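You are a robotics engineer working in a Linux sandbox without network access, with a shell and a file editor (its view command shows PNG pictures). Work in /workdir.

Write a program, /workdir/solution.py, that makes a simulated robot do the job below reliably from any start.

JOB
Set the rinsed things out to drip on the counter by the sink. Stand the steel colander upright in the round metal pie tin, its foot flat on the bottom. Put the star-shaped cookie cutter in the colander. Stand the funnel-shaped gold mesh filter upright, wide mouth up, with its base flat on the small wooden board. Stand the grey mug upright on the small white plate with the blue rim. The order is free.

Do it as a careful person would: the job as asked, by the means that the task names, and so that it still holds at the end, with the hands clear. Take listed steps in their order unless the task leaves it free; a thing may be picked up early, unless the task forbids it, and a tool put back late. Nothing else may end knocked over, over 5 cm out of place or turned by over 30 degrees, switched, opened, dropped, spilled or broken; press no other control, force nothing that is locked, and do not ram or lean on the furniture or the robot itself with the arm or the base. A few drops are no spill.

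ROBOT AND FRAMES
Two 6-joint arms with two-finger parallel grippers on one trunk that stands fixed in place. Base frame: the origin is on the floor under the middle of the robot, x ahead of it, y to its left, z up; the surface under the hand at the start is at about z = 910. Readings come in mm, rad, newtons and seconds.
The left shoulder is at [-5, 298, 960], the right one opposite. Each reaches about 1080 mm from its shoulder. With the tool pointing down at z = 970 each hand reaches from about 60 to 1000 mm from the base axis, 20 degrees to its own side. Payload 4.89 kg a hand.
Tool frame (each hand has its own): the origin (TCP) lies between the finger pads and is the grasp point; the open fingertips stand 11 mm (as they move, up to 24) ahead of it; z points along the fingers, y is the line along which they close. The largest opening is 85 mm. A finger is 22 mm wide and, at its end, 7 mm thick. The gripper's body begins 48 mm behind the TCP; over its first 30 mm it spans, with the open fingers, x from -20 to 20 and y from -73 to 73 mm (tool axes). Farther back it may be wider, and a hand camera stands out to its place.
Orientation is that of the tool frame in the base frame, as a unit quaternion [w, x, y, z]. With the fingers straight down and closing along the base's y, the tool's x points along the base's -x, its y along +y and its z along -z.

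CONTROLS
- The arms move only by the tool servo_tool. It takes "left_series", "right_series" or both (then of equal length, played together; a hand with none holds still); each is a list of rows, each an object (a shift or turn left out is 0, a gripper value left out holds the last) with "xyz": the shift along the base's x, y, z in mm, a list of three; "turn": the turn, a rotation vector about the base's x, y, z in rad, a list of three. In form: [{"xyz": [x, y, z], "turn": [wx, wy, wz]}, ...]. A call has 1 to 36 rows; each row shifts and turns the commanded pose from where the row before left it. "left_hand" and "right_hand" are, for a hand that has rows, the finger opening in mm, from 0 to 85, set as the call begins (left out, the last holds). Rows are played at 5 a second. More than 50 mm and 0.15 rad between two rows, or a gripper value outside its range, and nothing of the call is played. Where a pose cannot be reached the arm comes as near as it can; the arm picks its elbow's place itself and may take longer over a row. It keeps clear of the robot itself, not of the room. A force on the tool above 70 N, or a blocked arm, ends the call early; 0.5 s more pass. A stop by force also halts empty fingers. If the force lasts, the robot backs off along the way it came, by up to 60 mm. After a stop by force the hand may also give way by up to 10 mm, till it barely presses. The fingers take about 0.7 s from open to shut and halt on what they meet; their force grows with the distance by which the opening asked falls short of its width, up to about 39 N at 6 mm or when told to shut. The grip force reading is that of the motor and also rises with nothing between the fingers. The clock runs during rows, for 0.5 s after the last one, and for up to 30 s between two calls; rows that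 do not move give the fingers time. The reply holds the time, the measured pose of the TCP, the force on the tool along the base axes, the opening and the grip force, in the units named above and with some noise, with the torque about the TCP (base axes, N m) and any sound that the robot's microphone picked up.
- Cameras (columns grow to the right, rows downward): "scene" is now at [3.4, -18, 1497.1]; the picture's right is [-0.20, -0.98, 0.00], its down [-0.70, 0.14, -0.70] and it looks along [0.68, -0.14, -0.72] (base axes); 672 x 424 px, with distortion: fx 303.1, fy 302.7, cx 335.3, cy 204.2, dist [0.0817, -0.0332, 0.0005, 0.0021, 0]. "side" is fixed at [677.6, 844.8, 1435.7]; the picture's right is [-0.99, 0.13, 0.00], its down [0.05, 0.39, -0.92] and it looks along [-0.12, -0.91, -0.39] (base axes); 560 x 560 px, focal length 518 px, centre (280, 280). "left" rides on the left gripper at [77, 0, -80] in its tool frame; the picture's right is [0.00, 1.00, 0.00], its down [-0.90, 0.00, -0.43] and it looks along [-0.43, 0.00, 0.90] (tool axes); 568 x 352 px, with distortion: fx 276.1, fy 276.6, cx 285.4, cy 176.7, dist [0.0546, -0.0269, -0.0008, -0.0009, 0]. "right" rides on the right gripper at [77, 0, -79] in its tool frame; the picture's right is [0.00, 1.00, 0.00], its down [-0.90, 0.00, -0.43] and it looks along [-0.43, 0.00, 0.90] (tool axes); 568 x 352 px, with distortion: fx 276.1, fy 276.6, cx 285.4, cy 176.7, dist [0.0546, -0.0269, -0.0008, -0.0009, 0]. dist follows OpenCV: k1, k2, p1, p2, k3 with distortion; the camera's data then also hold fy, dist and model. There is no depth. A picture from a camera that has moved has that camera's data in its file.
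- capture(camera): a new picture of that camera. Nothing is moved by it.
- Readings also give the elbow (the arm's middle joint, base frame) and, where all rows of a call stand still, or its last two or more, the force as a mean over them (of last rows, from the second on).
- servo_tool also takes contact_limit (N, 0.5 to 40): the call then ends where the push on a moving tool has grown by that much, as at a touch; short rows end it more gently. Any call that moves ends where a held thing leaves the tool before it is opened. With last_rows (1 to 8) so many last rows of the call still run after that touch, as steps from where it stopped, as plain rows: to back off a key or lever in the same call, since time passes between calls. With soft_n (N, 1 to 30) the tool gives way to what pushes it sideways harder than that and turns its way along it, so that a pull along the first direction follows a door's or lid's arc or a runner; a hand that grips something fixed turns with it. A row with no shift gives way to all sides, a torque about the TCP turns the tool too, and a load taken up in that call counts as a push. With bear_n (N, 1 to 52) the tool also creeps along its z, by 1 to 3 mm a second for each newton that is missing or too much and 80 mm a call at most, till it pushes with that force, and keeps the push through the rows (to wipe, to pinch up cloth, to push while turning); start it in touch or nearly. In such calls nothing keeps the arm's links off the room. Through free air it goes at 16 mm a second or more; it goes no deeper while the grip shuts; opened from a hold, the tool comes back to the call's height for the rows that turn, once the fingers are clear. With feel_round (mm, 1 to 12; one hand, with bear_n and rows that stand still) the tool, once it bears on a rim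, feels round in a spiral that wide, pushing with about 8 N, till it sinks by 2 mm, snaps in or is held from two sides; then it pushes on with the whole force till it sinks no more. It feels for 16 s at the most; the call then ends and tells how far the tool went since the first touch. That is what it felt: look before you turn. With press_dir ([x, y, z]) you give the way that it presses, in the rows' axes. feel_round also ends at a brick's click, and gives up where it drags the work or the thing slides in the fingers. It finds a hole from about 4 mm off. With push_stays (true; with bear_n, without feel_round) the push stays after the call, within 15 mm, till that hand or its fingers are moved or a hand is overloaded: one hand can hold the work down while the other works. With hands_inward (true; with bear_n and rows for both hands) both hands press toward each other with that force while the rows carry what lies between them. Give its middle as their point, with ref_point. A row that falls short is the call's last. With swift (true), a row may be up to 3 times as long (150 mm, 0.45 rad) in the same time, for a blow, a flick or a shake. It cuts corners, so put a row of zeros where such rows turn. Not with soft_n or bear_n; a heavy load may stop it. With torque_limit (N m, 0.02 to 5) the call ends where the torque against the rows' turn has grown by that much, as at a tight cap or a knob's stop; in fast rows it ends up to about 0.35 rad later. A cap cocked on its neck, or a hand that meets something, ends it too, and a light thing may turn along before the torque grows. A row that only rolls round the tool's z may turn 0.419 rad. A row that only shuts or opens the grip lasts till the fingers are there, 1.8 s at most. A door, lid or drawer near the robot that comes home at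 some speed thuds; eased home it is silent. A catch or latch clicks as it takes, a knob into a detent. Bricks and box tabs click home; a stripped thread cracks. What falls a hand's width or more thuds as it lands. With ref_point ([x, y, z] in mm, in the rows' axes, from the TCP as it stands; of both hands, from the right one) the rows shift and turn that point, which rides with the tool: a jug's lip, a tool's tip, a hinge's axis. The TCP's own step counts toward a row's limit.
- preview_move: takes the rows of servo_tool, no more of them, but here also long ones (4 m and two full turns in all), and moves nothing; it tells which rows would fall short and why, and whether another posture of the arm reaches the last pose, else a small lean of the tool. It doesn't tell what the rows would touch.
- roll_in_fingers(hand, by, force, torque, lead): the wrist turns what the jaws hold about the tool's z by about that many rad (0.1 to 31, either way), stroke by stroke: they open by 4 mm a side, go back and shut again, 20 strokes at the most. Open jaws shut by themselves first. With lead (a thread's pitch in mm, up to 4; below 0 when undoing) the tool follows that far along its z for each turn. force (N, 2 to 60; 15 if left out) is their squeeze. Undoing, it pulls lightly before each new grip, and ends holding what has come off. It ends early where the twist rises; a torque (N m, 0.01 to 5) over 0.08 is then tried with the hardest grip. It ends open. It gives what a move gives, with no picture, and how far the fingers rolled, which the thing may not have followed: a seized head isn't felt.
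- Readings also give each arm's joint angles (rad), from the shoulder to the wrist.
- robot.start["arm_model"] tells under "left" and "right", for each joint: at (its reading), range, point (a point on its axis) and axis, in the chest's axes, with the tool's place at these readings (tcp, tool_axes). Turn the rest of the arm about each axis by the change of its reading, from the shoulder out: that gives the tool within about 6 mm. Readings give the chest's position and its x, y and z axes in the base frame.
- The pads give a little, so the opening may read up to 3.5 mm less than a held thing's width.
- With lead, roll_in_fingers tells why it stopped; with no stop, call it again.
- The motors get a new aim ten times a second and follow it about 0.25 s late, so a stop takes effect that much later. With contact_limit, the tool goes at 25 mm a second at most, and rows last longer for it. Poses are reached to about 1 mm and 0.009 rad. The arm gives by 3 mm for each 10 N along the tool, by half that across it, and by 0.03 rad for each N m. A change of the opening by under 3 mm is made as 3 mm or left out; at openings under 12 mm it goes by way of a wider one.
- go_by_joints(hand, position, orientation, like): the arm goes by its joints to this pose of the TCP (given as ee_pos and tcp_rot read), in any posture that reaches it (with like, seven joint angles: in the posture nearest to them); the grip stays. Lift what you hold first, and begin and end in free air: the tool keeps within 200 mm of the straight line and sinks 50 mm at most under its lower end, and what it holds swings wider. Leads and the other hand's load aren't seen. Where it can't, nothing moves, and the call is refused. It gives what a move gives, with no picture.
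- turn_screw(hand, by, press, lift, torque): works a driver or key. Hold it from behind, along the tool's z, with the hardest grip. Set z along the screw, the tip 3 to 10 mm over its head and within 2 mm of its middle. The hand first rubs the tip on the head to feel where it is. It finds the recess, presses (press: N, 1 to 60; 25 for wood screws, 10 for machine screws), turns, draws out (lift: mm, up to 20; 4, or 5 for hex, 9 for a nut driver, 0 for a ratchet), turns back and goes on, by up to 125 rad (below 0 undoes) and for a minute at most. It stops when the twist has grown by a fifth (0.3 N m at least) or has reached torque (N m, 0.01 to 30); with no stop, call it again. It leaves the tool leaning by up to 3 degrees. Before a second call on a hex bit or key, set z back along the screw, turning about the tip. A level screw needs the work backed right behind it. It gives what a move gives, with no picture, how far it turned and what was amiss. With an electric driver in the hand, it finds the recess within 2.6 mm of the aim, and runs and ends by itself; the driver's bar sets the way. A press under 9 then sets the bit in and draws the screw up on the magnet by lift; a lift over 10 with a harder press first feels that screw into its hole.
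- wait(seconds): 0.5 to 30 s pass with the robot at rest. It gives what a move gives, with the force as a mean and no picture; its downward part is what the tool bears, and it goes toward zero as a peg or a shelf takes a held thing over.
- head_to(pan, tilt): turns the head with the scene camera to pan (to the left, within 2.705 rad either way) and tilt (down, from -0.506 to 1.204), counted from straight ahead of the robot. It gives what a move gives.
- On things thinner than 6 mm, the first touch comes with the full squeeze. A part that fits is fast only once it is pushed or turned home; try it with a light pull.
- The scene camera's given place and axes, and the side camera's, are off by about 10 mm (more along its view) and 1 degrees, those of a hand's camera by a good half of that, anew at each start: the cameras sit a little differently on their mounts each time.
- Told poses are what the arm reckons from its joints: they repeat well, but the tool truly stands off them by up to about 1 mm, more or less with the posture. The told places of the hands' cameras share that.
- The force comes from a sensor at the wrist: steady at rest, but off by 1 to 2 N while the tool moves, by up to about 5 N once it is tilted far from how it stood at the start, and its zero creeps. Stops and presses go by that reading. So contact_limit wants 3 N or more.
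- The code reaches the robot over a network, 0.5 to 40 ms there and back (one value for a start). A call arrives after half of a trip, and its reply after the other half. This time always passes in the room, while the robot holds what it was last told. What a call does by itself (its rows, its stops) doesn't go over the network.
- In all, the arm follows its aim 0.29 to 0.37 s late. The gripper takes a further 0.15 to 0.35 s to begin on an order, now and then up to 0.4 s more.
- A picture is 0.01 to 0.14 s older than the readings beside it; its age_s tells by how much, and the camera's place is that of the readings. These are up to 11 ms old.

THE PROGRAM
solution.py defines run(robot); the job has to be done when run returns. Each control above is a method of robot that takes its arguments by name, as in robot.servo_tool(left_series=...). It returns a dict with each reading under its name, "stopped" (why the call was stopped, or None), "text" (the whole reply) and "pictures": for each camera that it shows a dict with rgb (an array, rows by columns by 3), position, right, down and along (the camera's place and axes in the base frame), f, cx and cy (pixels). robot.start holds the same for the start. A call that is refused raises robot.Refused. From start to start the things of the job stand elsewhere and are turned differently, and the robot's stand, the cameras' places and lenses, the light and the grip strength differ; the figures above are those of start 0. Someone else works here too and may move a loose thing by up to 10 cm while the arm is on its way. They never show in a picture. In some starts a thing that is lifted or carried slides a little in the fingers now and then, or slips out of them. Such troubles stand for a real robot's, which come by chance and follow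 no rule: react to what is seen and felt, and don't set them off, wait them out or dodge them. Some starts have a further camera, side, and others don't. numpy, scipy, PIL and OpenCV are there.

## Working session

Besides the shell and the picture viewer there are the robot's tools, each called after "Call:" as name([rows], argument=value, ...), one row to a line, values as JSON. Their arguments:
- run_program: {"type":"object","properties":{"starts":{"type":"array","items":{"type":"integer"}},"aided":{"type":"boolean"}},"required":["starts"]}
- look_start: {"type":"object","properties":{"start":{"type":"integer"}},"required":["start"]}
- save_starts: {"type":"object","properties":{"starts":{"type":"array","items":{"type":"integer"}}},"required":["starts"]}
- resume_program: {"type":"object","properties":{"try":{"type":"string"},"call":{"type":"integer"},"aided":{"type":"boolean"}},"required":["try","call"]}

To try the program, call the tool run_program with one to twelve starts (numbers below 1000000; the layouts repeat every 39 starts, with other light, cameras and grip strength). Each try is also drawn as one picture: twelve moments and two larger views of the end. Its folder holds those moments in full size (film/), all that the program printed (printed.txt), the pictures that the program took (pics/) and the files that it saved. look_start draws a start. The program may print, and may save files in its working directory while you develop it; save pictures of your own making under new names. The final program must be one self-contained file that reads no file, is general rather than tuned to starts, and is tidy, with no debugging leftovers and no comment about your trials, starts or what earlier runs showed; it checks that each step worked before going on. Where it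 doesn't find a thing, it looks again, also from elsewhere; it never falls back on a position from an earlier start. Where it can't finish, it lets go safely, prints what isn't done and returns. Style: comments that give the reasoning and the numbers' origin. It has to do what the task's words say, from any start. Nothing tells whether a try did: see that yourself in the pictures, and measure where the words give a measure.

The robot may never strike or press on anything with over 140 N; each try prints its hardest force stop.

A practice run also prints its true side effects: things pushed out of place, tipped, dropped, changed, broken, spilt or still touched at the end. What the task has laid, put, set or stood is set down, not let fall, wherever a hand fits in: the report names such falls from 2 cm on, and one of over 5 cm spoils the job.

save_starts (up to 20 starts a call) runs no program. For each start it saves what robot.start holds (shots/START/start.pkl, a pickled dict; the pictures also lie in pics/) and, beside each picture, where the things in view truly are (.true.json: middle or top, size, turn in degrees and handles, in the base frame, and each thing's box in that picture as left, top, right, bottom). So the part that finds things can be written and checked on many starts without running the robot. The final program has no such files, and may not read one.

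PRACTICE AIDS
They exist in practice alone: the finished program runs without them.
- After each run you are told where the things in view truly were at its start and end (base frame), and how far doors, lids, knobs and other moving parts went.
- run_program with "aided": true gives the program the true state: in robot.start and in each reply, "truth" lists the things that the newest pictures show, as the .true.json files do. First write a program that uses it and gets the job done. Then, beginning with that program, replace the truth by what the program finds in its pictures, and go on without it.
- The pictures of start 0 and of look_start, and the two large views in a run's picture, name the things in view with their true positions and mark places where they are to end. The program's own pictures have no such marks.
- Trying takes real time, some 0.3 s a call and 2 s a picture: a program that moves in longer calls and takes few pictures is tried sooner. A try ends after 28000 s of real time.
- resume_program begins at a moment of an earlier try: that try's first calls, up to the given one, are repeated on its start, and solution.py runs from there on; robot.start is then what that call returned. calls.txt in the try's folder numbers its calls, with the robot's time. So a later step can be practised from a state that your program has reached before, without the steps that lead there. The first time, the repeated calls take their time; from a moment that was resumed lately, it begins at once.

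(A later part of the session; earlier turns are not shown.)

```bash
cd /workdir && cat dev/parts/p2_world*
```

```text
# ---------------------------------------------------------------- the kitchen and the things
# The kitchen's own frame lies on the floor under the counter's inner corner:
# x toward the back wall, y along the counter toward the sink.

COUNTER, LEDGE = 910.0, 921.0       # heights of the counter and of the sink's ledge
SINK = (50, 588, 770, 1600)         # the ledge's outline: x from, to, y from, to
BASINS = (75, 475, 790, 1600)
WALL = 612.0                        # face of the backsplash


def box(x0, x1, y0, y1, z0, z1, origin=(0, 0, 0), angle=0.0, rounded=0.0):
    """(pose, half sizes, edge radius) of a box with these limits in a frame that may be turned."""
    low, high = np.array([x0, y0, z0], float), np.array([x1, y1, z1], float)
    return pose(origin, yawed(angle)) @ pose((low + high) / 2), (high - low) / 2, rounded


WORKTOPS = [box(0, 640, -640, 2200, 0, COUNTER), box(-750, 0, -640, 0, 0, COUNTER),
            box(*SINK, 800, LEDGE)]
FURNITURE = [
    box(WALL, 900, -640, 2200, 0, 2400),                          # wall with switches
    box(308, 640, -10, 716, 1303, 2200),                          # wall cabinet
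    box(286, 640, -10, 700, 1330, 2200),                          # its doors
    box(255, 640, -10, 700, 1560, 2200),                          # their handles
    box(-20, 400, -430, 10, 1303, 2200, (310, -6, 0), rad(-45)),  # corner cabinet
    box(-750, 30, -640, -285, 1303, 2200),                        # cabinets of the side wall
    box(-5, 340, -480, 8, COUNTER, 1186, (304, -14, 0), rad(-45)),  # microwave
    box(-45, 0, -480, -270, 940, 1170, (304, -14, 0), rad(-45)),  # its handle and dials
    box(565, 640, -50, 20, COUNTER, 1100),                        # its plug and lead
    box(555, 640, 740, 1700, 1120, 2200),                         # curtains
    box(488, 556, 998, 1360, LEDGE, 1008),                        # taps
    box(-20, 215, -18, 18, 1085, 1228, (523, 1174, 0), rad(-135)),  # spout
    box(-20, 20, -20, 20, LEDGE, 1100, (523, 1174, 0)),           # its foot
    box(-17, 17, -17, 17, 900, 1040, (522, 976, 0), rounded=16),  # sprayer
]
# The robot's mast with the head, and the deck that carries the arms (base frame).
TRUNK = [box(-150, 70, -95, 95, 0, 1600), box(-250, 200, -560, 560, 0, 800)]


def box_gap(frame, half, rounded, points):
    """Distance of points from a box, below 0 inside it."""
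    out = np.abs((points - frame[:3, 3]) @ frame[:3, :3]) - half + rounded
    return np.linalg.norm(np.maximum(out, 0), axis=-1) + np.minimum(out.max(-1), 0) - rounded


def ring(radius, height, count=72, oval=0.0):
    """Points round a level circle; with oval, so much longer along x and shorter along y."""
    angle = np.arange(count) * 2 * np.pi / count
    return level(angle) * [radius + oval, radius - oval, 0] + height * UP


def chain(corners, step):
    """Points at most a step apart along a line through these corners."""
    corners = np.asarray(corners, float)
    legs = [np.linspace(a, b, int(np.ceil(np.linalg.norm(b - a) / step)), endpoint=False)
            for a, b in zip(corners, corners[1:])]
    return np.vstack(legs + [corners[-1:]])


@dataclass(eq=False)
class Thing:
    """A loose thing.  Its frame lies in the middle of its foot, with x toward a handle."""
    name: str
    profile: list            # (radius, height) along the middle of its wall, out from the axis
    wall: float              # half the wall's thickness
    floor: float             # height of its inner bottom
    handles: np.ndarray = field(default_factory=lambda: np.empty((0, 3)))
    handle_radius: float = 0.0
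    pose: np.ndarray = None
    # Its pose over the spot that it stands on.  Only the cutter may stay as it fell.
    rest: np.ndarray = field(default_factory=pose)

    @property
    def footing(self):
        return self.pose @ inv(self.rest)

    @property
    def place(self):
        return self.footing[:3, 3]

    @property
    def stance(self):
        """x, y, z of its foot, and its yaw."""
        return np.r_[self.place, heading(self.footing)]

    @property
    def radius(self):
        return max(r for r, _ in self.profile) + self.wall

    @property
    def height(self):
        return max(z for _, z in self.profile) + self.wall

    @property
    def side(self):
        """The profile from the foot's edge up."""
        return np.array(self.profile[2 if self.name == "colander" else 1:], float)

    @property
    def foot(self):
        return self.side[0, 0]

    def pose_at(self, stance):
        return pose(stance[..., :3], yawed(stance[..., 3])) @ self.rest

    def resting(self, axes):
        """Its pose with these axes when its lowest point is at the origin's level."""
        return pose((self.wall - (self.hull @ axes[2]).min()) * UP, axes)

    def encloses(self, points):
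        """Whether points in its own frame are inside its wall, were that to go on upward."""
        radii, heights = self.side.T
        return (np.hypot(points[..., 0], points[..., 1])
                < np.interp(points[..., 2], heights, radii, left=0) - 1)

    def hides(self, points, eye):
        """Whether its own wall lies between these points and an eye, all in its own frame."""
        step = self.radius / 25
        rays = points + step * np.arange(3, 70)[:, None, None] * unit(eye - points)
        inside = self.encloses(rays)
        walled = (rays[..., 2] < self.height - 3) & ((rays[..., 2] > 1) | (self.floor > 0))
        return ((inside[1:] != inside[:-1]) & walled[1:] & walled[:-1]).any(0)

    def covers(self, places, radius=None):
        """Whether places lie over the thing, or within this radius of its axis."""
        return np.linalg.norm((places - self.place)[..., :2], axis=-1) < (radius or self.radius)

    @cached_property
    def hull(self):
        """Points on its wall, 18 mm apart at most, in its own frame."""
        return np.vstack([ring(r, z, int(r / 2.8) + 4) for r, z in chain(self.profile[1:], 18)])

    @cached_property
    def balls(self):
        return (np.vstack([self.hull, self.handles]),
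                np.r_[[self.wall] * len(self.hull), [self.handle_radius] * len(self.handles)])

    def body_gap(self, local):
        flat = np.stack([np.hypot(local[:, 0], local[:, 1]), local[:, 2]], -1)[:, None]
        corners = np.array(self.profile, float)
        start, leg = corners[:-1], np.diff(corners, axis=0)
        along = np.clip(dot(flat - start, leg) / dot(leg, leg), 0, 1)
        return np.linalg.norm(flat - start - along[..., None] * leg, axis=-1).min(-1) - self.wall

    def gap(self, points):
        """Distance of points (n x 3) from the thing."""
        local = apply(inv(self.pose), points)
        gap = self.body_gap(local)
        for centre in self.handles:
            gap = np.minimum(gap, np.linalg.norm(local - centre, axis=-1) - self.handle_radius)
        return gap


def star(height):
    """The corners of the cutter's wall, once round, from a point on its x."""
    radii = np.where(np.arange(11) % 2, 14.0, 29.5)
    return level(np.arange(11) * np.pi / 5) * radii[:, None] + height * UP


class Cutter(Thing):
    @cached_property
    def hull(self):
        return np.vstack([star(1), star(19)])

    def encloses(self, points):
        point, notch = star(0)[:2]
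        folded = np.abs((np.arctan2(points[..., 1], points[..., 0]) + rad(36)) % rad(72) - rad(36))
        inward = np.cross(UP, notch - point)
        return np.hypot(points[..., 0], points[..., 1]) * (level(folded) @ inward) > point @ inward


class Board(Thing):
    HALF = np.array([60.0, 120.0, 6.0])

    @property
    def hull(self):
        return np.array(list(itertools.product((-1, 1), (-1, 1), (0, 2)))) * self.HALF

    def covers(self, places, radius=None):
        return (np.abs((places - self.place) @ self.pose[:3, :2]) < self.HALF[:2]).all(-1)

    def body_gap(self, local):
        return box_gap(pose(6 * UP), self.HALF, 0, local)


COLANDER_LOOP = np.array([(111, -36, 120), (140, -31, 121), (147.5, -22, 121),
                          (147.5, 22, 121), (140, 31, 121), (111, 36, 120)], float)
MUG_LOOP = np.array([(39, 0, 80.2), (54, 0, 81), (63, 0, 78.3), (69.4, 0, 69), (69.6, 0, 43),
                     (65.5, 0, 32.5), (57, 0, 27.5), (39, 0, 22.5)])


def make_things():
    loop = chain(COLANDER_LOOP, 14)
    things = [
        Thing("colander", [(0, 21), (54, 21), (60, 1.5), (54, 21.1), (76, 37), (92, 58),
                           (103, 84), (113, 121), (118.5, 123.5)], 1.5, 22.5,
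              np.vstack([loop, -loop * [1, 1, -1]]), 5.0),
        Thing("pie tin", [(0, 2.3), (70, 2.3), (90, 16), (108, 31.5)], 2.3, 4.6),
        Cutter("cutter", [(0, 19), (29.5, 19), (29.5, 1)], 1.0, 0.0),
        Thing("filter", [(0, 1), (22, 1), (54.5, 68)], 1.0, 2.0),
        Board("board", [(0, 6), (128, 6)], 6.0, 12.0),
        Thing("mug", [(0, 2), (36, 2), (37.7, 93)], 2.0, 6.0, chain(MUG_LOOP, 14), 7.5),
        Thing("plate", [(0, 4), (50, 4), (84, 13.5)], 3.5, 7.6),
    ]
    return {thing.name: thing for thing in things}


# What goes where, and what else a thing may come to stand on if it slips out of the fingers.
GOALS = {"cutter": "colander", "colander": "pie tin", "filter": "board", "mug": "plate"}
HOLDERS = {"cutter": ("colander", "pie tin", "board", "plate"), "colander": ("pie tin",),
           "filter": ("board", "plate"), "mug": ("plate",)}


# How far a thing may sink in the fingers between two looks.  The colander's weight levers
# the pinch open, and the cutter is hidden by the pads.
SAG = {"colander": 16.0, "cutter": 16.0, "filter": 8.0, "mug": 8.0}


@dataclass
class Grip:
    tool: np.ndarray         # in the thing's frame
    opening: float           # on the way in and out
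    closed: float            # about what the fingers will read
    way_in: float            # the fingers come and go along their own axis, this far
    awkward: float           # a cost, in mm of gap that it would be worth to avoid it


class Load:
    """A thing with the hand and the grip that take it."""

    def __init__(self, thing, hand, grip):
        self.thing, self.hand, self.grip = thing, hand, grip
        self.in_hand = inv(grip.tool)        # its pose in the tool frame, as last seen
        self.sag = SAG[thing.name]
        self.sight = None                    # the last picture of it, and its pose then
        self.trail = []                      # the stances that it has come by since it was lifted

    def tool_at(self, stance):
        """The tool pose(s) that hold it upright at stance(s)."""
        return self.thing.pose_at(stance) @ inv(self.in_hand)


class World:
    """Where everything is believed to be, and how much room an arm has in it."""
    FAR = 60.0               # gaps are not told apart beyond this

    def __init__(self):
        self.kitchen = None
        self.surveyed = False
        self.things = make_things()
        self.arms = {}       # hand: (joint angles, opening)
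        self.doubted = set()  # things that may not be where they were last seen
        self.astray = set()  # things that left the fingers unplanned, and may rest in any way

    def known(self):
        return [thing for thing in self.things.values() if thing.pose is not None]

    def holder(self, thing, place):
        """What a thing at this place is in or on, if not on the worktop."""
        under = [other for other in self.holders(thing) if other.covers(place)
                 and 0.6 * other.floor - 1 < place[2] - other.place[2] < other.floor + 40]
        return max(under, key=lambda other: other.place[2] + other.floor, default=None)

    def riders(self, thing):
        """What is carried along with a thing."""
        return [other for other in self.known()
                if thing.name in GOALS and self.holder(other, other.place) is thing]

    def move(self, thing, to):
        """Give a thing a new pose; what it holds goes along."""
        for rider in self.riders(thing):
            rider.pose = to @ inv(thing.pose) @ rider.pose
        thing.pose = to

    def holders(self, thing):
        return [self.things[name] for name in HOLDERS.get(thing.name, ())
                if self.things[name].pose is not None]

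    def levels(self, thing):
        """(holder, height, area of the kitchen) for all that a thing may stand on."""
        found = [(None, COUNTER, (0, WALL, -640, SINK[2])), (None, LEDGE, SINK)]
        for other in self.holders(thing):
            x, y, _ = self.in_kitchen(other.place)
            found.append((other, other.place[2] + other.floor,
                          np.array([x, x, y, y]) + other.radius * np.array([-1, 1, -1, 1])))
        return found

    def free_for(self, thing, places, holder):
        """Where the middle of a thing can be: on its holder, or beside the other things."""
        if holder:
            return holder.covers(places)
        free = ~self.over(BASINS, places, -20)
        for other in self.known():
            if other is not thing and thing not in self.holders(other):
                free &= ~other.covers(places, other.foot)
        return free

    def in_kitchen(self, points):
        return (points - self.kitchen[:3, 3]) @ self.kitchen[:3, :3]

    def over(self, area, points, margin=0.0):
        x, y, _ = np.moveaxis(self.in_kitchen(points), -1, 0)
        return ((x > area[0] - margin) & (x < area[1] + margin)
                & (y > area[2] - margin) & (y < area[3] + margin))

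    def ground(self, points):
        return np.where(self.over(SINK, points), LEDGE, COUNTER)

    def room(self, hand, joints, width, load=None, at=(), alone=False, but=()):
        """The smallest gap round the arm and its load, for a batch of joint angles.

        at names the things that the hand is working at: the pads and the load may touch
        them and the worktop, and the rest of the gripper may come 8 mm nearer to them.
        alone takes the other arm as parked, which it will be when this one moves.  The things
        in but are left out.
        """
        tool, centres, radii = arm_balls(hand, joints, width)
        index, gripper = np.arange(len(radii)), len(hand_balls(width))
        allowance = np.select([index < PADS, index < gripper], [self.FAR, 8.0], 0.0)
        # A far bent wrist brings the gripper to its own forearm; the robot halts 8 mm before that.
        own = (np.linalg.norm(centres[:, :gripper, None] - centres[:, None, -FOREARM:], axis=-1)
               - radii[:gripper, None] - radii[-FOREARM:]).min((1, 2)) - 8
        if load:
            points, sizes = load.thing.balls
            sunk = apply(tool @ load.in_hand, points) - load.sag * UP
            centres = np.concatenate([centres, sunk], -2)
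            radii, allowance = np.r_[radii, sizes], np.r_[allowance, 0 * sizes + self.FAR]
        gaps = np.full(centres.shape[:2], self.FAR)

        def meet(low, high, gap_of, allowed=0.0):
            pad = radii[:, None] + self.FAR
            near = ((centres > low - pad) & (centres < high + pad)).all(-1)
            less = np.broadcast_to(radii - allowed, gaps.shape)[near]
            gaps[near] = np.minimum(gaps[near], gap_of(centres[near]) - less)

        def meet_box(frame, half, rounded=0.0, **how):
            span = np.abs(frame[:3, :3]) @ half
            meet(frame[:3, 3] - span, frame[:3, 3] + span,
                 lambda points: box_gap(frame, half, rounded, points), **how)

        for frame, *size in WORKTOPS:
            meet_box(self.kitchen @ frame, *size, allowed=allowance * bool(at))
        for frame, *size in FURNITURE:
            # From the first pictures alone the kitchen may be 12 mm off.
            meet_box(self.kitchen @ frame, *size, allowed=0 if self.surveyed else -12)
        for part in TRUNK:
            meet_box(*part)
        carried = [load.thing, *self.riders(load.thing)] if load else []
        for thing in self.known():
            if thing not in (*carried, *but):
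                points = apply(thing.pose, thing.balls[0])
                meet(points.min(0), points.max(0), thing.gap, allowance * (thing.name in at))
        if not self.surveyed:
            # Till the things have been looked for, keep above the tallest one: the colander in the tin.
            meet_box(self.kitchen @ WORKTOPS[0][0], WORKTOPS[0][1] + 130 * UP)
        for other, (angles, opening) in self.arms.items():
            if other != hand:
                angles = PARKED if alone else angles
                _, theirs, sizes = arm_balls(other, angles, opening)
                theirs, sizes = theirs[sizes > 12], sizes[sizes > 12] + 25
                theirs, sizes = np.vstack([theirs, arm_at(other, angles)[0][:3, 3]]), np.r_[sizes, 70]
                meet((theirs - sizes[:, None]).min(0), (theirs + sizes[:, None]).max(0),
                     lambda points: (cdist(points, theirs) - sizes).min(-1))
        # The ends of the joints' use count as walls too, at 500 mm a rad.
        return np.min([gaps.min(-1), own, 10 + 500 * spare(joints)], 0)


def spare(joints):
    """How far the joints are inside their range of use."""
    return np.minimum(joints - JOINT_USE[:, 0], JOINT_USE[:, 1] - joints).min(-1)
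```

```bash
cd /workdir && cat dev/parts/p3_see* 
```

```text
# ---------------------------------------------------------------- pictures and outlines
# Everything is found by its edges, in logarithmic channels: their steps do not
# change with the brightness or the colour cast of a camera.

LIGHT, WARMTH = 0, 1


@dataclass
class Outline:
    """Points on edges, in the frame of what they belong to."""
    points: np.ndarray
    along: np.ndarray        # the way that the edge runs
    across: np.ndarray       # the way across it
    channel: np.ndarray
    rise: np.ndarray         # +1 or -1 if the channel rises or falls that way, 0 if either
    aside: np.ndarray        # for tubes: their flanks are seen this far beside the points

    def __add__(self, other):
        return Outline(*(np.concatenate(pair) for pair in zip(vars(self).values(), vars(other).values())))

    def __getitem__(self, which):
        return Outline(*(part[which] for part in vars(self).values()))

    def moved(self, frame):
        return replace(self, points=apply(frame, self.points), along=self.along @ frame[:3, :3].T,
                       across=self.across @ frame[:3, :3].T)


def edge(points, channel=LIGHT, rise=0, aside=0.0, face=UP):
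    """An outline through these points; across is to its right, seen from the face's side."""
    along = unit(np.gradient(points, axis=0))
    same = np.ones(len(points), int)
    return Outline(points, along, unit(np.cross(along, face)),
                   same * channel, same * rise, same * float(aside))


def sides(corners, step, **kind):
    """Straight edges between corners, without the corners themselves."""
    legs = [edge(chain([a, b], step)[1:-1], **kind) for a, b in zip(corners, corners[1:])]
    return sum(legs[1:], legs[0])


def tube(points, radius):
    return edge(points, aside=radius) + edge(points, aside=-radius)


def pad_outline(width):
    """The light grey flanks of the two pads, which face the hand camera (tool frame)."""
    x, front, back, parts = 11.0, fingertip(width) - 2.9, fingertip(width) - 37.9, []
    for s in (-1, 1):
        inner, outer = s * (width / 2 + 1.3), s * (width / 2 + 6.6)
        how = dict(step=1.2, face=np.array([s, 0.0, 0.0]))
        parts += [sides([(x, outer, front - 11), (x, outer, back), (x, inner, back),
                         (x, inner, front)], rise=1, **how),
                  sides([(x, inner, front), (x, outer, front)], **how)]
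    return sum(parts[1:], parts[0])


class View:
    """One picture.  mount is the correction to the told camera pose, shared by its camera."""

    def __init__(self, picture, mount, tool=None, width=None):
        axes = np.array([picture["right"], picture["down"], picture["along"]], float).T
        self.told = pose(picture["position"], Rotation.from_matrix(axes).as_matrix())
        self.mount, self.tool, self.width = mount, tool, width
        self.focal = np.array([picture["f"], picture.get("fy", picture["f"])])
        self.middle = np.array([picture["cx"], picture["cy"]])
        self.lens = picture.get("dist", np.zeros(5))
        rgb = cv2.GaussianBlur(np.asarray(picture["rgb"], np.float32), (0, 0), 0.7)
        # The added floor keeps the grain of dark parts from looking like edges.
        rgb += 3 + 0.2 * np.median(rgb)
        warmth = np.log((rgb[..., 0] + rgb[..., 1]) / (2 * rgb[..., 2]))
        self.channels = np.dstack([np.log(rgb.mean(-1)), warmth - np.median(warmth)])
        self.slopes = [slopes(self.channels[..., c], 0.7) for c in (LIGHT, WARMTH)]
        self.grain = np.array([np.median(np.linalg.norm(s, axis=-1)) for s in self.slopes])
        self.size = np.array(rgb.shape[1::-1])
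        self.blocked = np.zeros(rgb.shape[:2], np.uint8)

    @property
    def pose(self):
        return self.told @ self.mount.pose

    def pixels(self, seen):
        """Pixels of points in camera axes; far off the picture for what the lens cannot see."""
        flat = seen[..., :2] / np.maximum(seen[..., 2:], 1e-3)
        x, y = flat[..., 0], flat[..., 1]
        k1, k2, p1, p2, k3 = self.lens
        r2 = np.minimum(x * x + y * y, 2.0)
        grow = 1 + r2 * (k1 + r2 * (k2 + r2 * k3))
        skew = np.where(r2 < 2.0, 2 * (p1 * y + p2 * x), 0)
        bent = flat * (grow + skew)[..., None] + r2[..., None] * [p2, p1]
        return np.clip(bent * self.focal + self.middle, -3000, 3000).astype(np.float32)

    def project(self, points):
        return self.pixels((points - self.pose[:3, 3]) @ self.pose[:3, :3])

    def paint_balls(self, mask, centres, radii):
        seen = apply(inv(self.pose), centres)
        sphere = np.vstack([ring(np.cos(a), np.sin(a), 10) for a in (-1.1, -0.4, 0.4, 1.1)])
        for centre, radius in zip(seen, radii):
            if centre[2] > radius:
                self.paint_hull(mask, centre + 1.1 * radius * sphere)

    def paint_hull(self, mask, seen):
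        seen = seen[seen[:, 2] > 5]
        if len(seen) > 2:
            cv2.fillConvexPoly(mask, cv2.convexHull(self.pixels(seen).astype(np.int32)), 1)

    def trace(self, outline, frame):
        """An outline in this picture: pixels, edge normals, and the points in camera axes."""
        local = inv(self.pose) @ frame
        seen = apply(local, outline.points)
        pixels = self.pixels(seen)
        run, over = (self.pixels(apply(local, outline.points + way)) - pixels
                     for way in (outline.along, outline.across))
        normal = unit(run[..., ::-1] * [1, -1])
        normal *= np.where(dot(normal, over) < 0, -1, 1)[..., None]
        scale = self.focal[0] / np.maximum(seen[..., 2], 1e-3)
        return pixels + normal * (outline.aside * scale)[..., None], normal, seen

    def open_at(self, pixels, mask):
        inside = ((pixels > 3) & (pixels < self.size - 4)).all(-1)
        return inside & (sample(mask, pixels, cv2.INTER_NEAREST) == 0)

    def support(self, outline, pixels, normal):
        """From -1 to 1: how well the picture bears an edge out at these pixels; clutter gives 0."""
        warm = outline.channel == WARMTH
        slope = np.where(warm[:, None], *(sample(self.slopes[c], pixels) for c in (WARMTH, LIGHT)))
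        rise, total = dot(slope, normal), dot(slope, slope)
        full = total + (2 * self.grain[outline.channel] + FAINT)**2
        return np.where(outline.rise == 0, 2 * rise**2 - total,
                        outline.rise * rise * np.abs(rise)) / full

    def match(self, outline, frame, mask):
        """Summed support for an outline at a pose (or batch), and how many points were seen."""
        pixels, normal, _ = self.trace(outline, frame)
        seen = self.open_at(pixels, mask)
        return (self.support(outline, pixels, normal) * seen).sum(-1), seen.sum(-1)


# Edges count once they are steeper than the grain and than 1 % a pixel.
FAINT = 0.01


def slopes(image, blur):
    image = cv2.GaussianBlur(image, (0, 0), blur)
    return np.dstack([cv2.Sobel(image, cv2.CV_32F, 1, 0), cv2.Sobel(image, cv2.CV_32F, 0, 1)]) / 8


def sample(image, pixels, how=cv2.INTER_LINEAR):
    maps = np.asarray(pixels, np.float32).reshape(-1, pixels.shape[-2], 2)
    values = cv2.remap(image, maps, None, how, borderMode=cv2.BORDER_REPLICATE)
    return values.reshape(pixels.shape[:-1] + image.shape[2:])


@dataclass(eq=False)
class Unknown:
    """A pose to be fitted, with how far each of x, y, z and the three turns may stray."""
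    pose: np.ndarray
    spread: tuple = (0,) * 6

    def __post_init__(self):
        self.prior = self.pose.copy()


@dataclass
class Sighting:
    view: View
    what: Unknown
    outline: Outline
    mask: np.ndarray


def nearest_edges(sighting, reach):
    """Offsets (mm) from an outline to the best edges within reach, with their derivatives."""
    view, outline = sighting.view, sighting.outline
    pixels, normal, seen = view.trace(outline, sighting.what.pose)
    keep = view.open_at(pixels, sighting.mask)
    if not keep.any():
        return None
    outline, pixels, normal, seen = outline[keep], pixels[keep], normal[keep], seen[keep]
    scale = view.focal[0] / seen[:, 2]
    steps = np.linspace(-1, 1, 33)[:, None]
    span = np.clip(reach * scale, 1.5, 14)
    probes = pixels + (steps * span)[..., None] * normal
    rise = np.where(outline.channel == WARMTH,
                    *(dot(sample(view.slopes[c], probes), normal) for c in (WARMTH, LIGHT)))
    rise = np.where(outline.rise == 0, np.abs(rise), rise * outline.rise)
    support = view.support(outline, probes, normal)
    peak = (rise[1:-1] >= rise[2:]) & (rise[1:-1] > rise[:-2])
    merit = (np.maximum(support, 0) * np.sqrt(np.abs(rise)) * np.exp(-1.5 * steps**2))[1:-1] * peak
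    best, each = merit.argmax(0) + 1, np.arange(len(pixels))
    offset = steps[best, 0] * span / scale
    # An edge is good to half a pixel, and the outlines to about 0.7 mm.
    weight = np.maximum(support[best, each], 0) * (merit.max(0) > 0) / (0.5 + (0.5 / scale)**2)
    push = np.c_[normal, -dot(normal, seen[:, :2]) / seen[:, 2]]
    own = push @ (inv(view.pose) @ sighting.what.pose)[:3, :3]
    return (offset, weight, np.c_[own, np.cross(outline.points, own)],
            -np.c_[push, np.cross(seen, push)])


def fit(sightings, free, reaches=(5, 4, 3, 2.5, 2, 2)):
    """Move the free poses (things, kitchen, camera mounts) till the outlines lie on edges."""
    slot = {unknown: np.arange(6) + 6 * i for i, unknown in enumerate(free)}
    firmness = 1 / np.maximum(np.concatenate([u.spread for u in free]), 1e-6)**2
    for reach in reaches:
        strayed = [inv(u.prior) @ u.pose for u in free]
        matrix = np.diag(firmness)
        vector = -firmness * np.concatenate(
            [np.r_[s[:3, 3], turn_between(np.eye(3), s[:3, :3])] for s in strayed])
        for sighting in sightings:
            found = nearest_edges(sighting, reach)
            if found is None:
                continue
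            offset, weight, by_pose, by_mount = found
            # Errors along one outline hang together: it counts as 30 points at most.
            weight = weight / (1 + (2 * offset / reach)**2) * min(1, 30 / len(offset))
            rows = np.zeros((len(offset), len(vector)))
            for unknown, part in ((sighting.what, by_pose), (sighting.view.mount, by_mount)):
                if unknown in slot:
                    rows[:, slot[unknown]] = part
            matrix += rows.T @ (rows * weight[:, None])
            vector += rows.T @ (weight * offset)
        step = np.linalg.solve(matrix, vector)
        for unknown in free:
            move = step[slot[unknown]]
            unknown.pose = unknown.pose @ pose(move[:3], turn(move[3:]))


def fit_mount(view):
    """Find how a hand camera sits on its mount from where its picture shows the pads."""
    outline, clear = pad_outline(view.width), 0 * view.blocked
    # The camera may sit 12 mm to a side and, more along its view, 24 mm ahead or back.
    sideways, ahead = np.arange(-12, 12.1, 0.8), np.arange(-24, 24.1, 1.5)
    shifts = np.array(list(itertools.product(sideways, sideways, ahead)))
    trials = shifted(view.tool, -shifts @ view.pose[:3, :3].T)
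    scores = np.concatenate([view.match(outline[::2], part, clear)[0]
                             for part in np.array_split(trials, 8)])
    view.mount.pose = view.mount.pose @ pose(shifts[scores.argmax()])
    fit([Sighting(view, Unknown(view.tool), outline, clear)], [view.mount],
        (1.5, 1.5, 1.2, 1, 1, 1))
    total, count = view.match(outline, view.tool, clear)
    return total / max(count, 1)
```

```bash
cd /workdir && cat dev/parts/p4_find* 
```

```text
class Chart:
    """Pictures laid on level planes over an area, in which outlines are searched."""

    def __init__(self, views, mask_of, frame, area, step=2.0):
        self.views, self.mask_of, self.frame, self.step = views, mask_of, frame, step
        x, y = np.meshgrid(np.arange(*area[:2], step), np.arange(*area[2:], step))
        self.places = np.dstack([x, y, 0 * x]) @ frame[:3, :3].T + frame[:3, 3]
        self.layers = {}

    def layer(self, height, channel):
        """Summed over the views: edge directions, edge directions up to their sign, cover."""
        if (height, channel) not in self.layers:
            total = np.zeros((5,) + self.places.shape[:2], np.float32)
            for view in self.views:
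                pixels = view.project(self.places + height * UP)
                seen = view.open_at(pixels, self.mask_of(view, height))
                if seen.sum() < 100:
                    continue
                zoom = np.linalg.norm(np.gradient(pixels, axis=1), axis=-1)
                image = cv2.GaussianBlur(view.channels[..., channel], (0, 0),
                                         max(0.3, 0.4 * np.median(zoom[seen])))
                x, y = np.moveaxis(slopes(sample(image, pixels), 1.0), -1, 0)
                steep = np.hypot(x, y)
                full = steep**2 + (2 * np.median(steep[seen]) + FAINT)**2
                trust = seen * np.minimum(zoom / 1.5, 1)**2       # far pictures count less
                total += np.array([x * steep, y * steep, x * x - y * y, 2 * x * y, full]) * trust / full
            self.layers[height, channel] = total
        return self.layers[height, channel]

    def search(self, outline, ground, yaws):
        """For each yaw and place the score of the outline, standing at that height."""
        rows, columns = self.places.shape[:2]
        scores = np.zeros((len(yaws), rows, columns), np.float32)
        for score, yaw in zip(scores, yaws):
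            cover = np.full_like(score, 0.5 * len(outline.points))   # little seen, little trust
            across = outline.across @ yawed(yaw).T
            points = outline.points @ yawed(yaw).T + across * outline.aside[:, None]
            for (x, y, z), (u, v, _), channel, rise in zip(points, across, outline.channel,
                                                           outline.rise):
                i, j = round(y / self.step), round(x / self.step)
                if abs(i) >= rows or abs(j) >= columns:
                    continue
                into = np.s_[max(-i, 0):rows - max(i, 0), max(-j, 0):columns - max(j, 0)]
                part = self.layer(ground + round(z), channel)[
                    :, max(i, 0):rows + min(i, 0), max(j, 0):columns + min(j, 0)]
                if rise:
                    score[into] += float(rise * u) * part[0] + float(rise * v) * part[1]
                else:
                    score[into] += float(u * u - v * v) * part[2] + float(2 * u * v) * part[3]
                cover[into] += part[4]
            score /= cover
        return scores

    def peaks(self, scores, ground, yaws, count=1):
        """(score, pose) of the highest peaks of these scores that lie 20 mm apart."""
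        top = scores.max(0)
        cells = np.argwhere((top > 0) & (top == ndimage.maximum_filter(top, round(40 / self.step))))
        return [(top[i, j], pose(self.places[i, j] + ground * UP,
                                 self.frame[:3, :3] @ yawed(yaws[scores[:, i, j].argmax()])))
                for i, j in sorted(cells, key=lambda cell: -top[tuple(cell)])[:count]]


def trust(sighting):
    """Near pictures count more."""
    return min(330 / apart(sighting.view.pose, sighting.what.pose)[0], 1)**4


def credit(sightings, change=np.eye(4)):
    """From 0 to 1: how well the pictures bear an outline out, after each of these changes."""
    total, count = 0.0, 0.15 * len(sightings[0].outline.points)      # little seen, little credit
    for sighting in sightings:
        support, seen = sighting.view.match(sighting.outline, sighting.what.pose @ change,
                                            sighting.mask)
        total, count = total + trust(sighting) * support, count + trust(sighting) * seen
    return total / count


def changes(*ranges):
    """All poses with x, y, z and the three turns taken from these six lists."""
    grid = np.array(list(itertools.product(*ranges)), float)
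    return pose(grid[:, :3], turn(grid[:, 3:]))


def settle(sightings, trials):
    """Take the best of these changes to what is sighted, then fit it; returns its credit."""
    what = sightings[0].what
    what.pose = what.pose @ trials[credit(sightings, trials).argmax()]
    what.prior = what.pose
    fit(sightings, [what], (3, 2.5, 2, 2))
    return credit(sightings)


def darkness(sightings):
    """How much darker the cutter's inside is than its surroundings, on three quarters of them."""
    best = 0.0
    for sighting in sightings:
        view, frame = sighting.view, sighting.what.pose
        inside, around = (view.project(apply(frame, points))
                          for points in (ring(6, 12, 12), ring(46, 4, 24)))
        seen = view.open_at(around, sighting.mask)
        if view.open_at(inside, sighting.mask).all() and seen.sum() > 12:
            light = view.channels[..., LIGHT]
            best = max(best, np.percentile(sample(light, around)[seen], 25)
                       - sample(light, inside).mean())
    return best


def line(start, end, rise, step=20):
    return sides([start, end], step, rise=rise)


# Edges as they lie in pictures averaged in each frame; rise tells which side is lighter.
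KITCHEN_OUTLINE = sum([
    line((1, 0, 909), (1, 1500, 909), -1, 50),         # dark seam along the counter's front
    line((7, 0, 909), (7, 1500, 909), 1, 50),
    line((-220, 2, 915), (-10, 2, 915), -1),           # the same round the corner
    line((50, 800, 915), (50, 1500, 915), 1, 30),      # outside of the sink
    line((80, 764, 923), (560, 764, 923), -1),
    line((93, 820, 915), (93, 1160, 915), -1),         # first basin
    line((100, 809, 917), (455, 809, 917), 1),
    line((458, 820, 911), (458, 1160, 911), 1),
    line((100, 1154, 911), (455, 1154, 911), -1),
    line((100, 1206, 923), (455, 1206, 923), 1),       # second basin
    line((605, 0, 915), (605, 700, 915), 1, 30),       # foot of the backsplash
    line((101, -222, 924), (299, -24, 924), 1, 12),    # front of the microwave
], edge(ring(39.4, 735, 24) + [275.4, 982, 0], rise=1))   # drain
BOARD_TOP = np.array([(1, 1, 1), (-1, 1, 1), (-1, -1, 1), (1, -1, 1), (1, 1, 1)]) * [61, 121, 8]
OUTLINES = {     # in the order of search: the plainest first, since what is found masks the rest
    "colander": edge(ring(112.6, 120.8), rise=1) + edge(ring(119.3, 125.3)),
    "plate": edge(ring(84.1, 16.1, 48), WARMTH, 1) + edge(ring(78.2, 14.1, 48), WARMTH, -1),
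    "filter": edge(ring(56, 67.5, 48), WARMTH, -1) + edge(ring(54.6, 69, 48)),
    "pie tin": edge(ring(109.6, 31.7)),
    "board": sides(BOARD_TOP, 10, channel=WARMTH, rise=-1),
    "mug": edge(ring(35.2, 97, 36), rise=1) + edge(ring(40, 96.5, 36)),
    "cutter": sides(star(20.5), 4) + sides(star(0.5), 6) + edge(ring(32, 5, 40), rise=1),
}
# Midway between the credit of true places and that of the best false ones.
CREDIBLE = {"colander": 0.4, "plate": 0.45, "filter": 0.45, "pie tin": 0.42, "board": 0.55,
            "mug": 0.38, "cutter": 0.22}
CREDIBLE_ASKEW = {"colander": 0.42, "filter": 0.5, "mug": 0.45, "cutter": 0.35}
# Outlines that are not round are tried in these yaws; handles are looked for afterwards.
YAWS = {"board": rad(np.arange(0, 180, 4)), "cutter": rad(np.arange(0, 72, 8))}
_loop = chain(COLANDER_LOOP, 4)[3:-3]
MUG_HANDLE = chain(MUG_LOOP, 5)[2:-2]
HANDLES = {"colander": tube(_loop, 2.0) + tube(_loop * [-1, 1, 1], 2.0),
           "mug": tube(MUG_HANDLE, 5.7)}


# From close by a rim may be seen edge on; the flanks and the bottom then carry the fit.
CLOSE_RINGS = {
    "colander": edge(ring(112.7, 121, 120)) + edge(ring(119.3, 125.5, 120)) + edge(ring(58.5, 23, 24)),
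    "filter": (edge(ring(54.5, 69, 48)) + edge(ring(55.9, 67.2, 48), WARMTH, -1)
               + edge(ring(22.8, 0, 24), WARMTH, -1)),
    "mug": edge(ring(37.2, 0.5, 30)),
    "cutter": sum((sides([a, b], 4, face=np.cross(UP, unit(a)))
                   for a, b in zip(star(0)[1:], star(20)[1:])),
                  sides(star(20), 4) + sides(star(0), 4)),
}


def flanks(eye, profile, **kind):
    """Where the sight lines from an eye graze a round wall with this profile."""
    radius, height = chain(profile, 4).T
    flare = np.gradient(radius) / np.gradient(height)
    cosine = (radius + flare * (eye[2] - height)) / np.hypot(*eye[:2])
    parts = []
    for side in (-1, 1):
        out = level(np.arctan2(eye[1], eye[0]) + side * np.arccos(np.clip(cosine, -1, 1)))
        part = edge(out * radius[:, None] + np.outer(height, UP), **kind)
        parts.append(replace(part, along=unit(out * flare[:, None] + UP),
                             across=unit(out - np.outer(flare, UP)))[np.abs(cosine) < 0.97])
    return parts[0] + parts[1]


def tube_flanks(eye, points, radius):
    """Where the sight lines from an eye graze a tube through these points."""
    middle = edge(points)
    out = unit(np.cross(middle.along, points - eye))
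    return (replace(middle, points=points + radius * out, across=out)
            + replace(middle, points=points - radius * out, across=-out))


def close_outline(thing, frame, view, handle=True):
    """The edges that a thing at this pose shows to a near camera."""
    if thing.name not in CLOSE_RINGS:
        return OUTLINES[thing.name]
    eye, outline = (inv(frame) @ view.pose)[:3, 3], CLOSE_RINGS[thing.name]
    if thing.name == "mug":
        lip = tube_flanks(eye, ring(37.6, 94.4, 72), 2.4)      # its underside is part of the wall
        outline = outline + lip[lip.across[:, 2] > -0.3]
        if handle:
            outline = outline + tube_flanks(eye, MUG_HANDLE, 5.7)
    outline = outline[~thing.hides(outline.points, eye)]
    if thing.name == "mug":
        return outline + flanks(eye, [(38.1, 8), (40.0, 92)])
    if thing.name == "filter":
        return outline + flanks(eye, [(24.5, 3), (54.3, 65)], channel=WARMTH, rise=-1)
    if thing.name == "colander":
        return outline + flanks(eye, [(88.3, 36), (95.6, 54), (102.2, 72), (108.3, 90), (113.7, 108)])
    return outline


# How far a thing can lean before it rolls over: the filter's side lies at 64 degrees.
STEEPEST = {"colander": 31, "filter": 76, "mug": 101, "cutter": 41}


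def attitudes(thing):
    """Poses in which a thing may rest on the origin's level; its rim moves 9 mm between them."""
    step = min(9 / thing.radius, rad(10))
    rolls = rad(np.arange(0, 72, 12)) if thing.name == "cutter" else [0.0]
    axes = [turn(tilt * level(way)) @ yawed(roll)
            for tilt in np.arange(0, rad(STEEPEST[thing.name]), step) for roll in rolls
            for way in np.linspace(0, 2 * np.pi, int(2 * np.pi * np.sin(tilt) / step) + 1, endpoint=False)]
    if thing.name == "cutter":       # it also stands on two of its points
        axes += [yawed(way) @ turn([0, -tilt, 0])
                 for tilt in rad([78, 90]) for way in rad(np.arange(0, 360, 6))]
    return [thing.resting(each) for each in axes]


def askew_guesses(thing, views, mask_of, place, reach):
    """Poses near a place in which the pictures may show a thing that leans or lies; best first."""
    size, step = reach + thing.radius + thing.height / 2, 2.0 if thing.name == "cutter" else 3.0
    area = np.repeat(place[:2], 2) + size * np.array([-1, 1, -1, 1])
    charts = [Chart([view], mask_of, np.eye(4), area, step) for view in views]
    # It may rest on other things, up to the tin's rim.  Raised by so much, it shows
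    # in each picture as it would on the counter, but farther from that camera.
    places = charts[0].places + np.multiply.outer(COUNTER + np.arange(0, 37, 4), UP)[:, None, None]
    allowed, cells = np.linalg.norm((places - place)[..., :2], axis=-1) < reach, []
    for view in views:
        eye = view.pose[:3, 3] - thing.height / 2 * UP
        behind = eye + (places - eye) * (eye[2] - COUNTER) / (eye[2] - places[..., 2:])
        cells.append((behind[..., :2] - area[::2]) / step)
    guesses = []
    for rest in attitudes(thing):
        frame, total = shifted(rest, np.r_[place[:2], COUNTER]), 0
        for view, chart, cell in zip(views, charts, cells):
            outline = close_outline(thing, frame, view, handle=False).moved(rest)[::2]
            # A chart shows each edge as its shadow, cast from the camera on a level plane.
            sight = frame[:3, 3] - view.pose[:3, 3]
            along, across = (way - np.outer(way[:, 2], sight / sight[2])
                             for way in (outline.along, outline.across))
            normal = unit(np.cross(along, UP))
            outline = replace(outline, across=normal * np.sign(dot(normal, across))[:, None])
            total = total + allowed * sample(chart.search(outline, COUNTER, [0.0])[0], cell)
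        guesses.append((total.max(), shifted(rest, places.reshape(-1, 3)[total.argmax()])))
    return [where for _, where in sorted(guesses, key=lambda guess: -guess[0])]


# The inside of the colander, which is dotted with holes.
BOWL = np.vstack([ring(r, z, int(1.5 * r) + 1) for r, z in
                  chain([(0, 19), (52, 19), (76, 38), (91, 58), (102, 84), (111, 116)], 4)])


def track_holes(colander, before, was, view, guesses):
    """(share of holes that agree, pose) of the colander, from an earlier picture and its pose then.

    The hand that holds it sees too little of its outline to tell a slide from a sag.
    """
    old, new = (np.uint8(127 + 127 * np.tanh(2 * (light - cv2.GaussianBlur(light, (0, 0), 8))))
                for light in (before.channels[..., LIGHT], view.channels[..., LIGHT]))
    mask = cv2.dilate(before.blocked | view.blocked, np.ones((11, 11)))
    points = BOWL[before.open_at(before.project(apply(was, BOWL)), mask)
                  & ~colander.hides(BOWL, (inv(was) @ before.pose)[:3, 3])]
    if len(points) < 100:
        return 0.0, None
    corner = sample(cv2.cornerMinEigenVal(old, 7), before.project(apply(was, points)))
    points = points[corner > np.percentile(corner, 75)]
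    matrix = np.array([[view.focal[0], 0, view.middle[0]], [0, view.focal[1], view.middle[1]], [0, 0, 1]])
    best = 0.0, None
    for where in guesses:
        for levels in (3, 1):
            pixels = cv2.calcOpticalFlowPyrLK(
                old, new, before.project(apply(was, points)), view.project(apply(where, points)),
                winSize=(21, 21), maxLevel=levels, flags=cv2.OPTFLOW_USE_INITIAL_FLOW)[0]
            solved, twist, shift, agreeing = cv2.solvePnPRansac(
                points, pixels, matrix, np.array(view.lens), reprojectionError=1.5, iterationsCount=200)
            if solved:
                where = view.pose @ pose(shift.ravel(), turn(twist.ravel()))
        if solved and len(agreeing) / len(points) > best[0]:
            best = len(agreeing) / len(points), where
        if best[0] > 0.5:
            break
    return best
```

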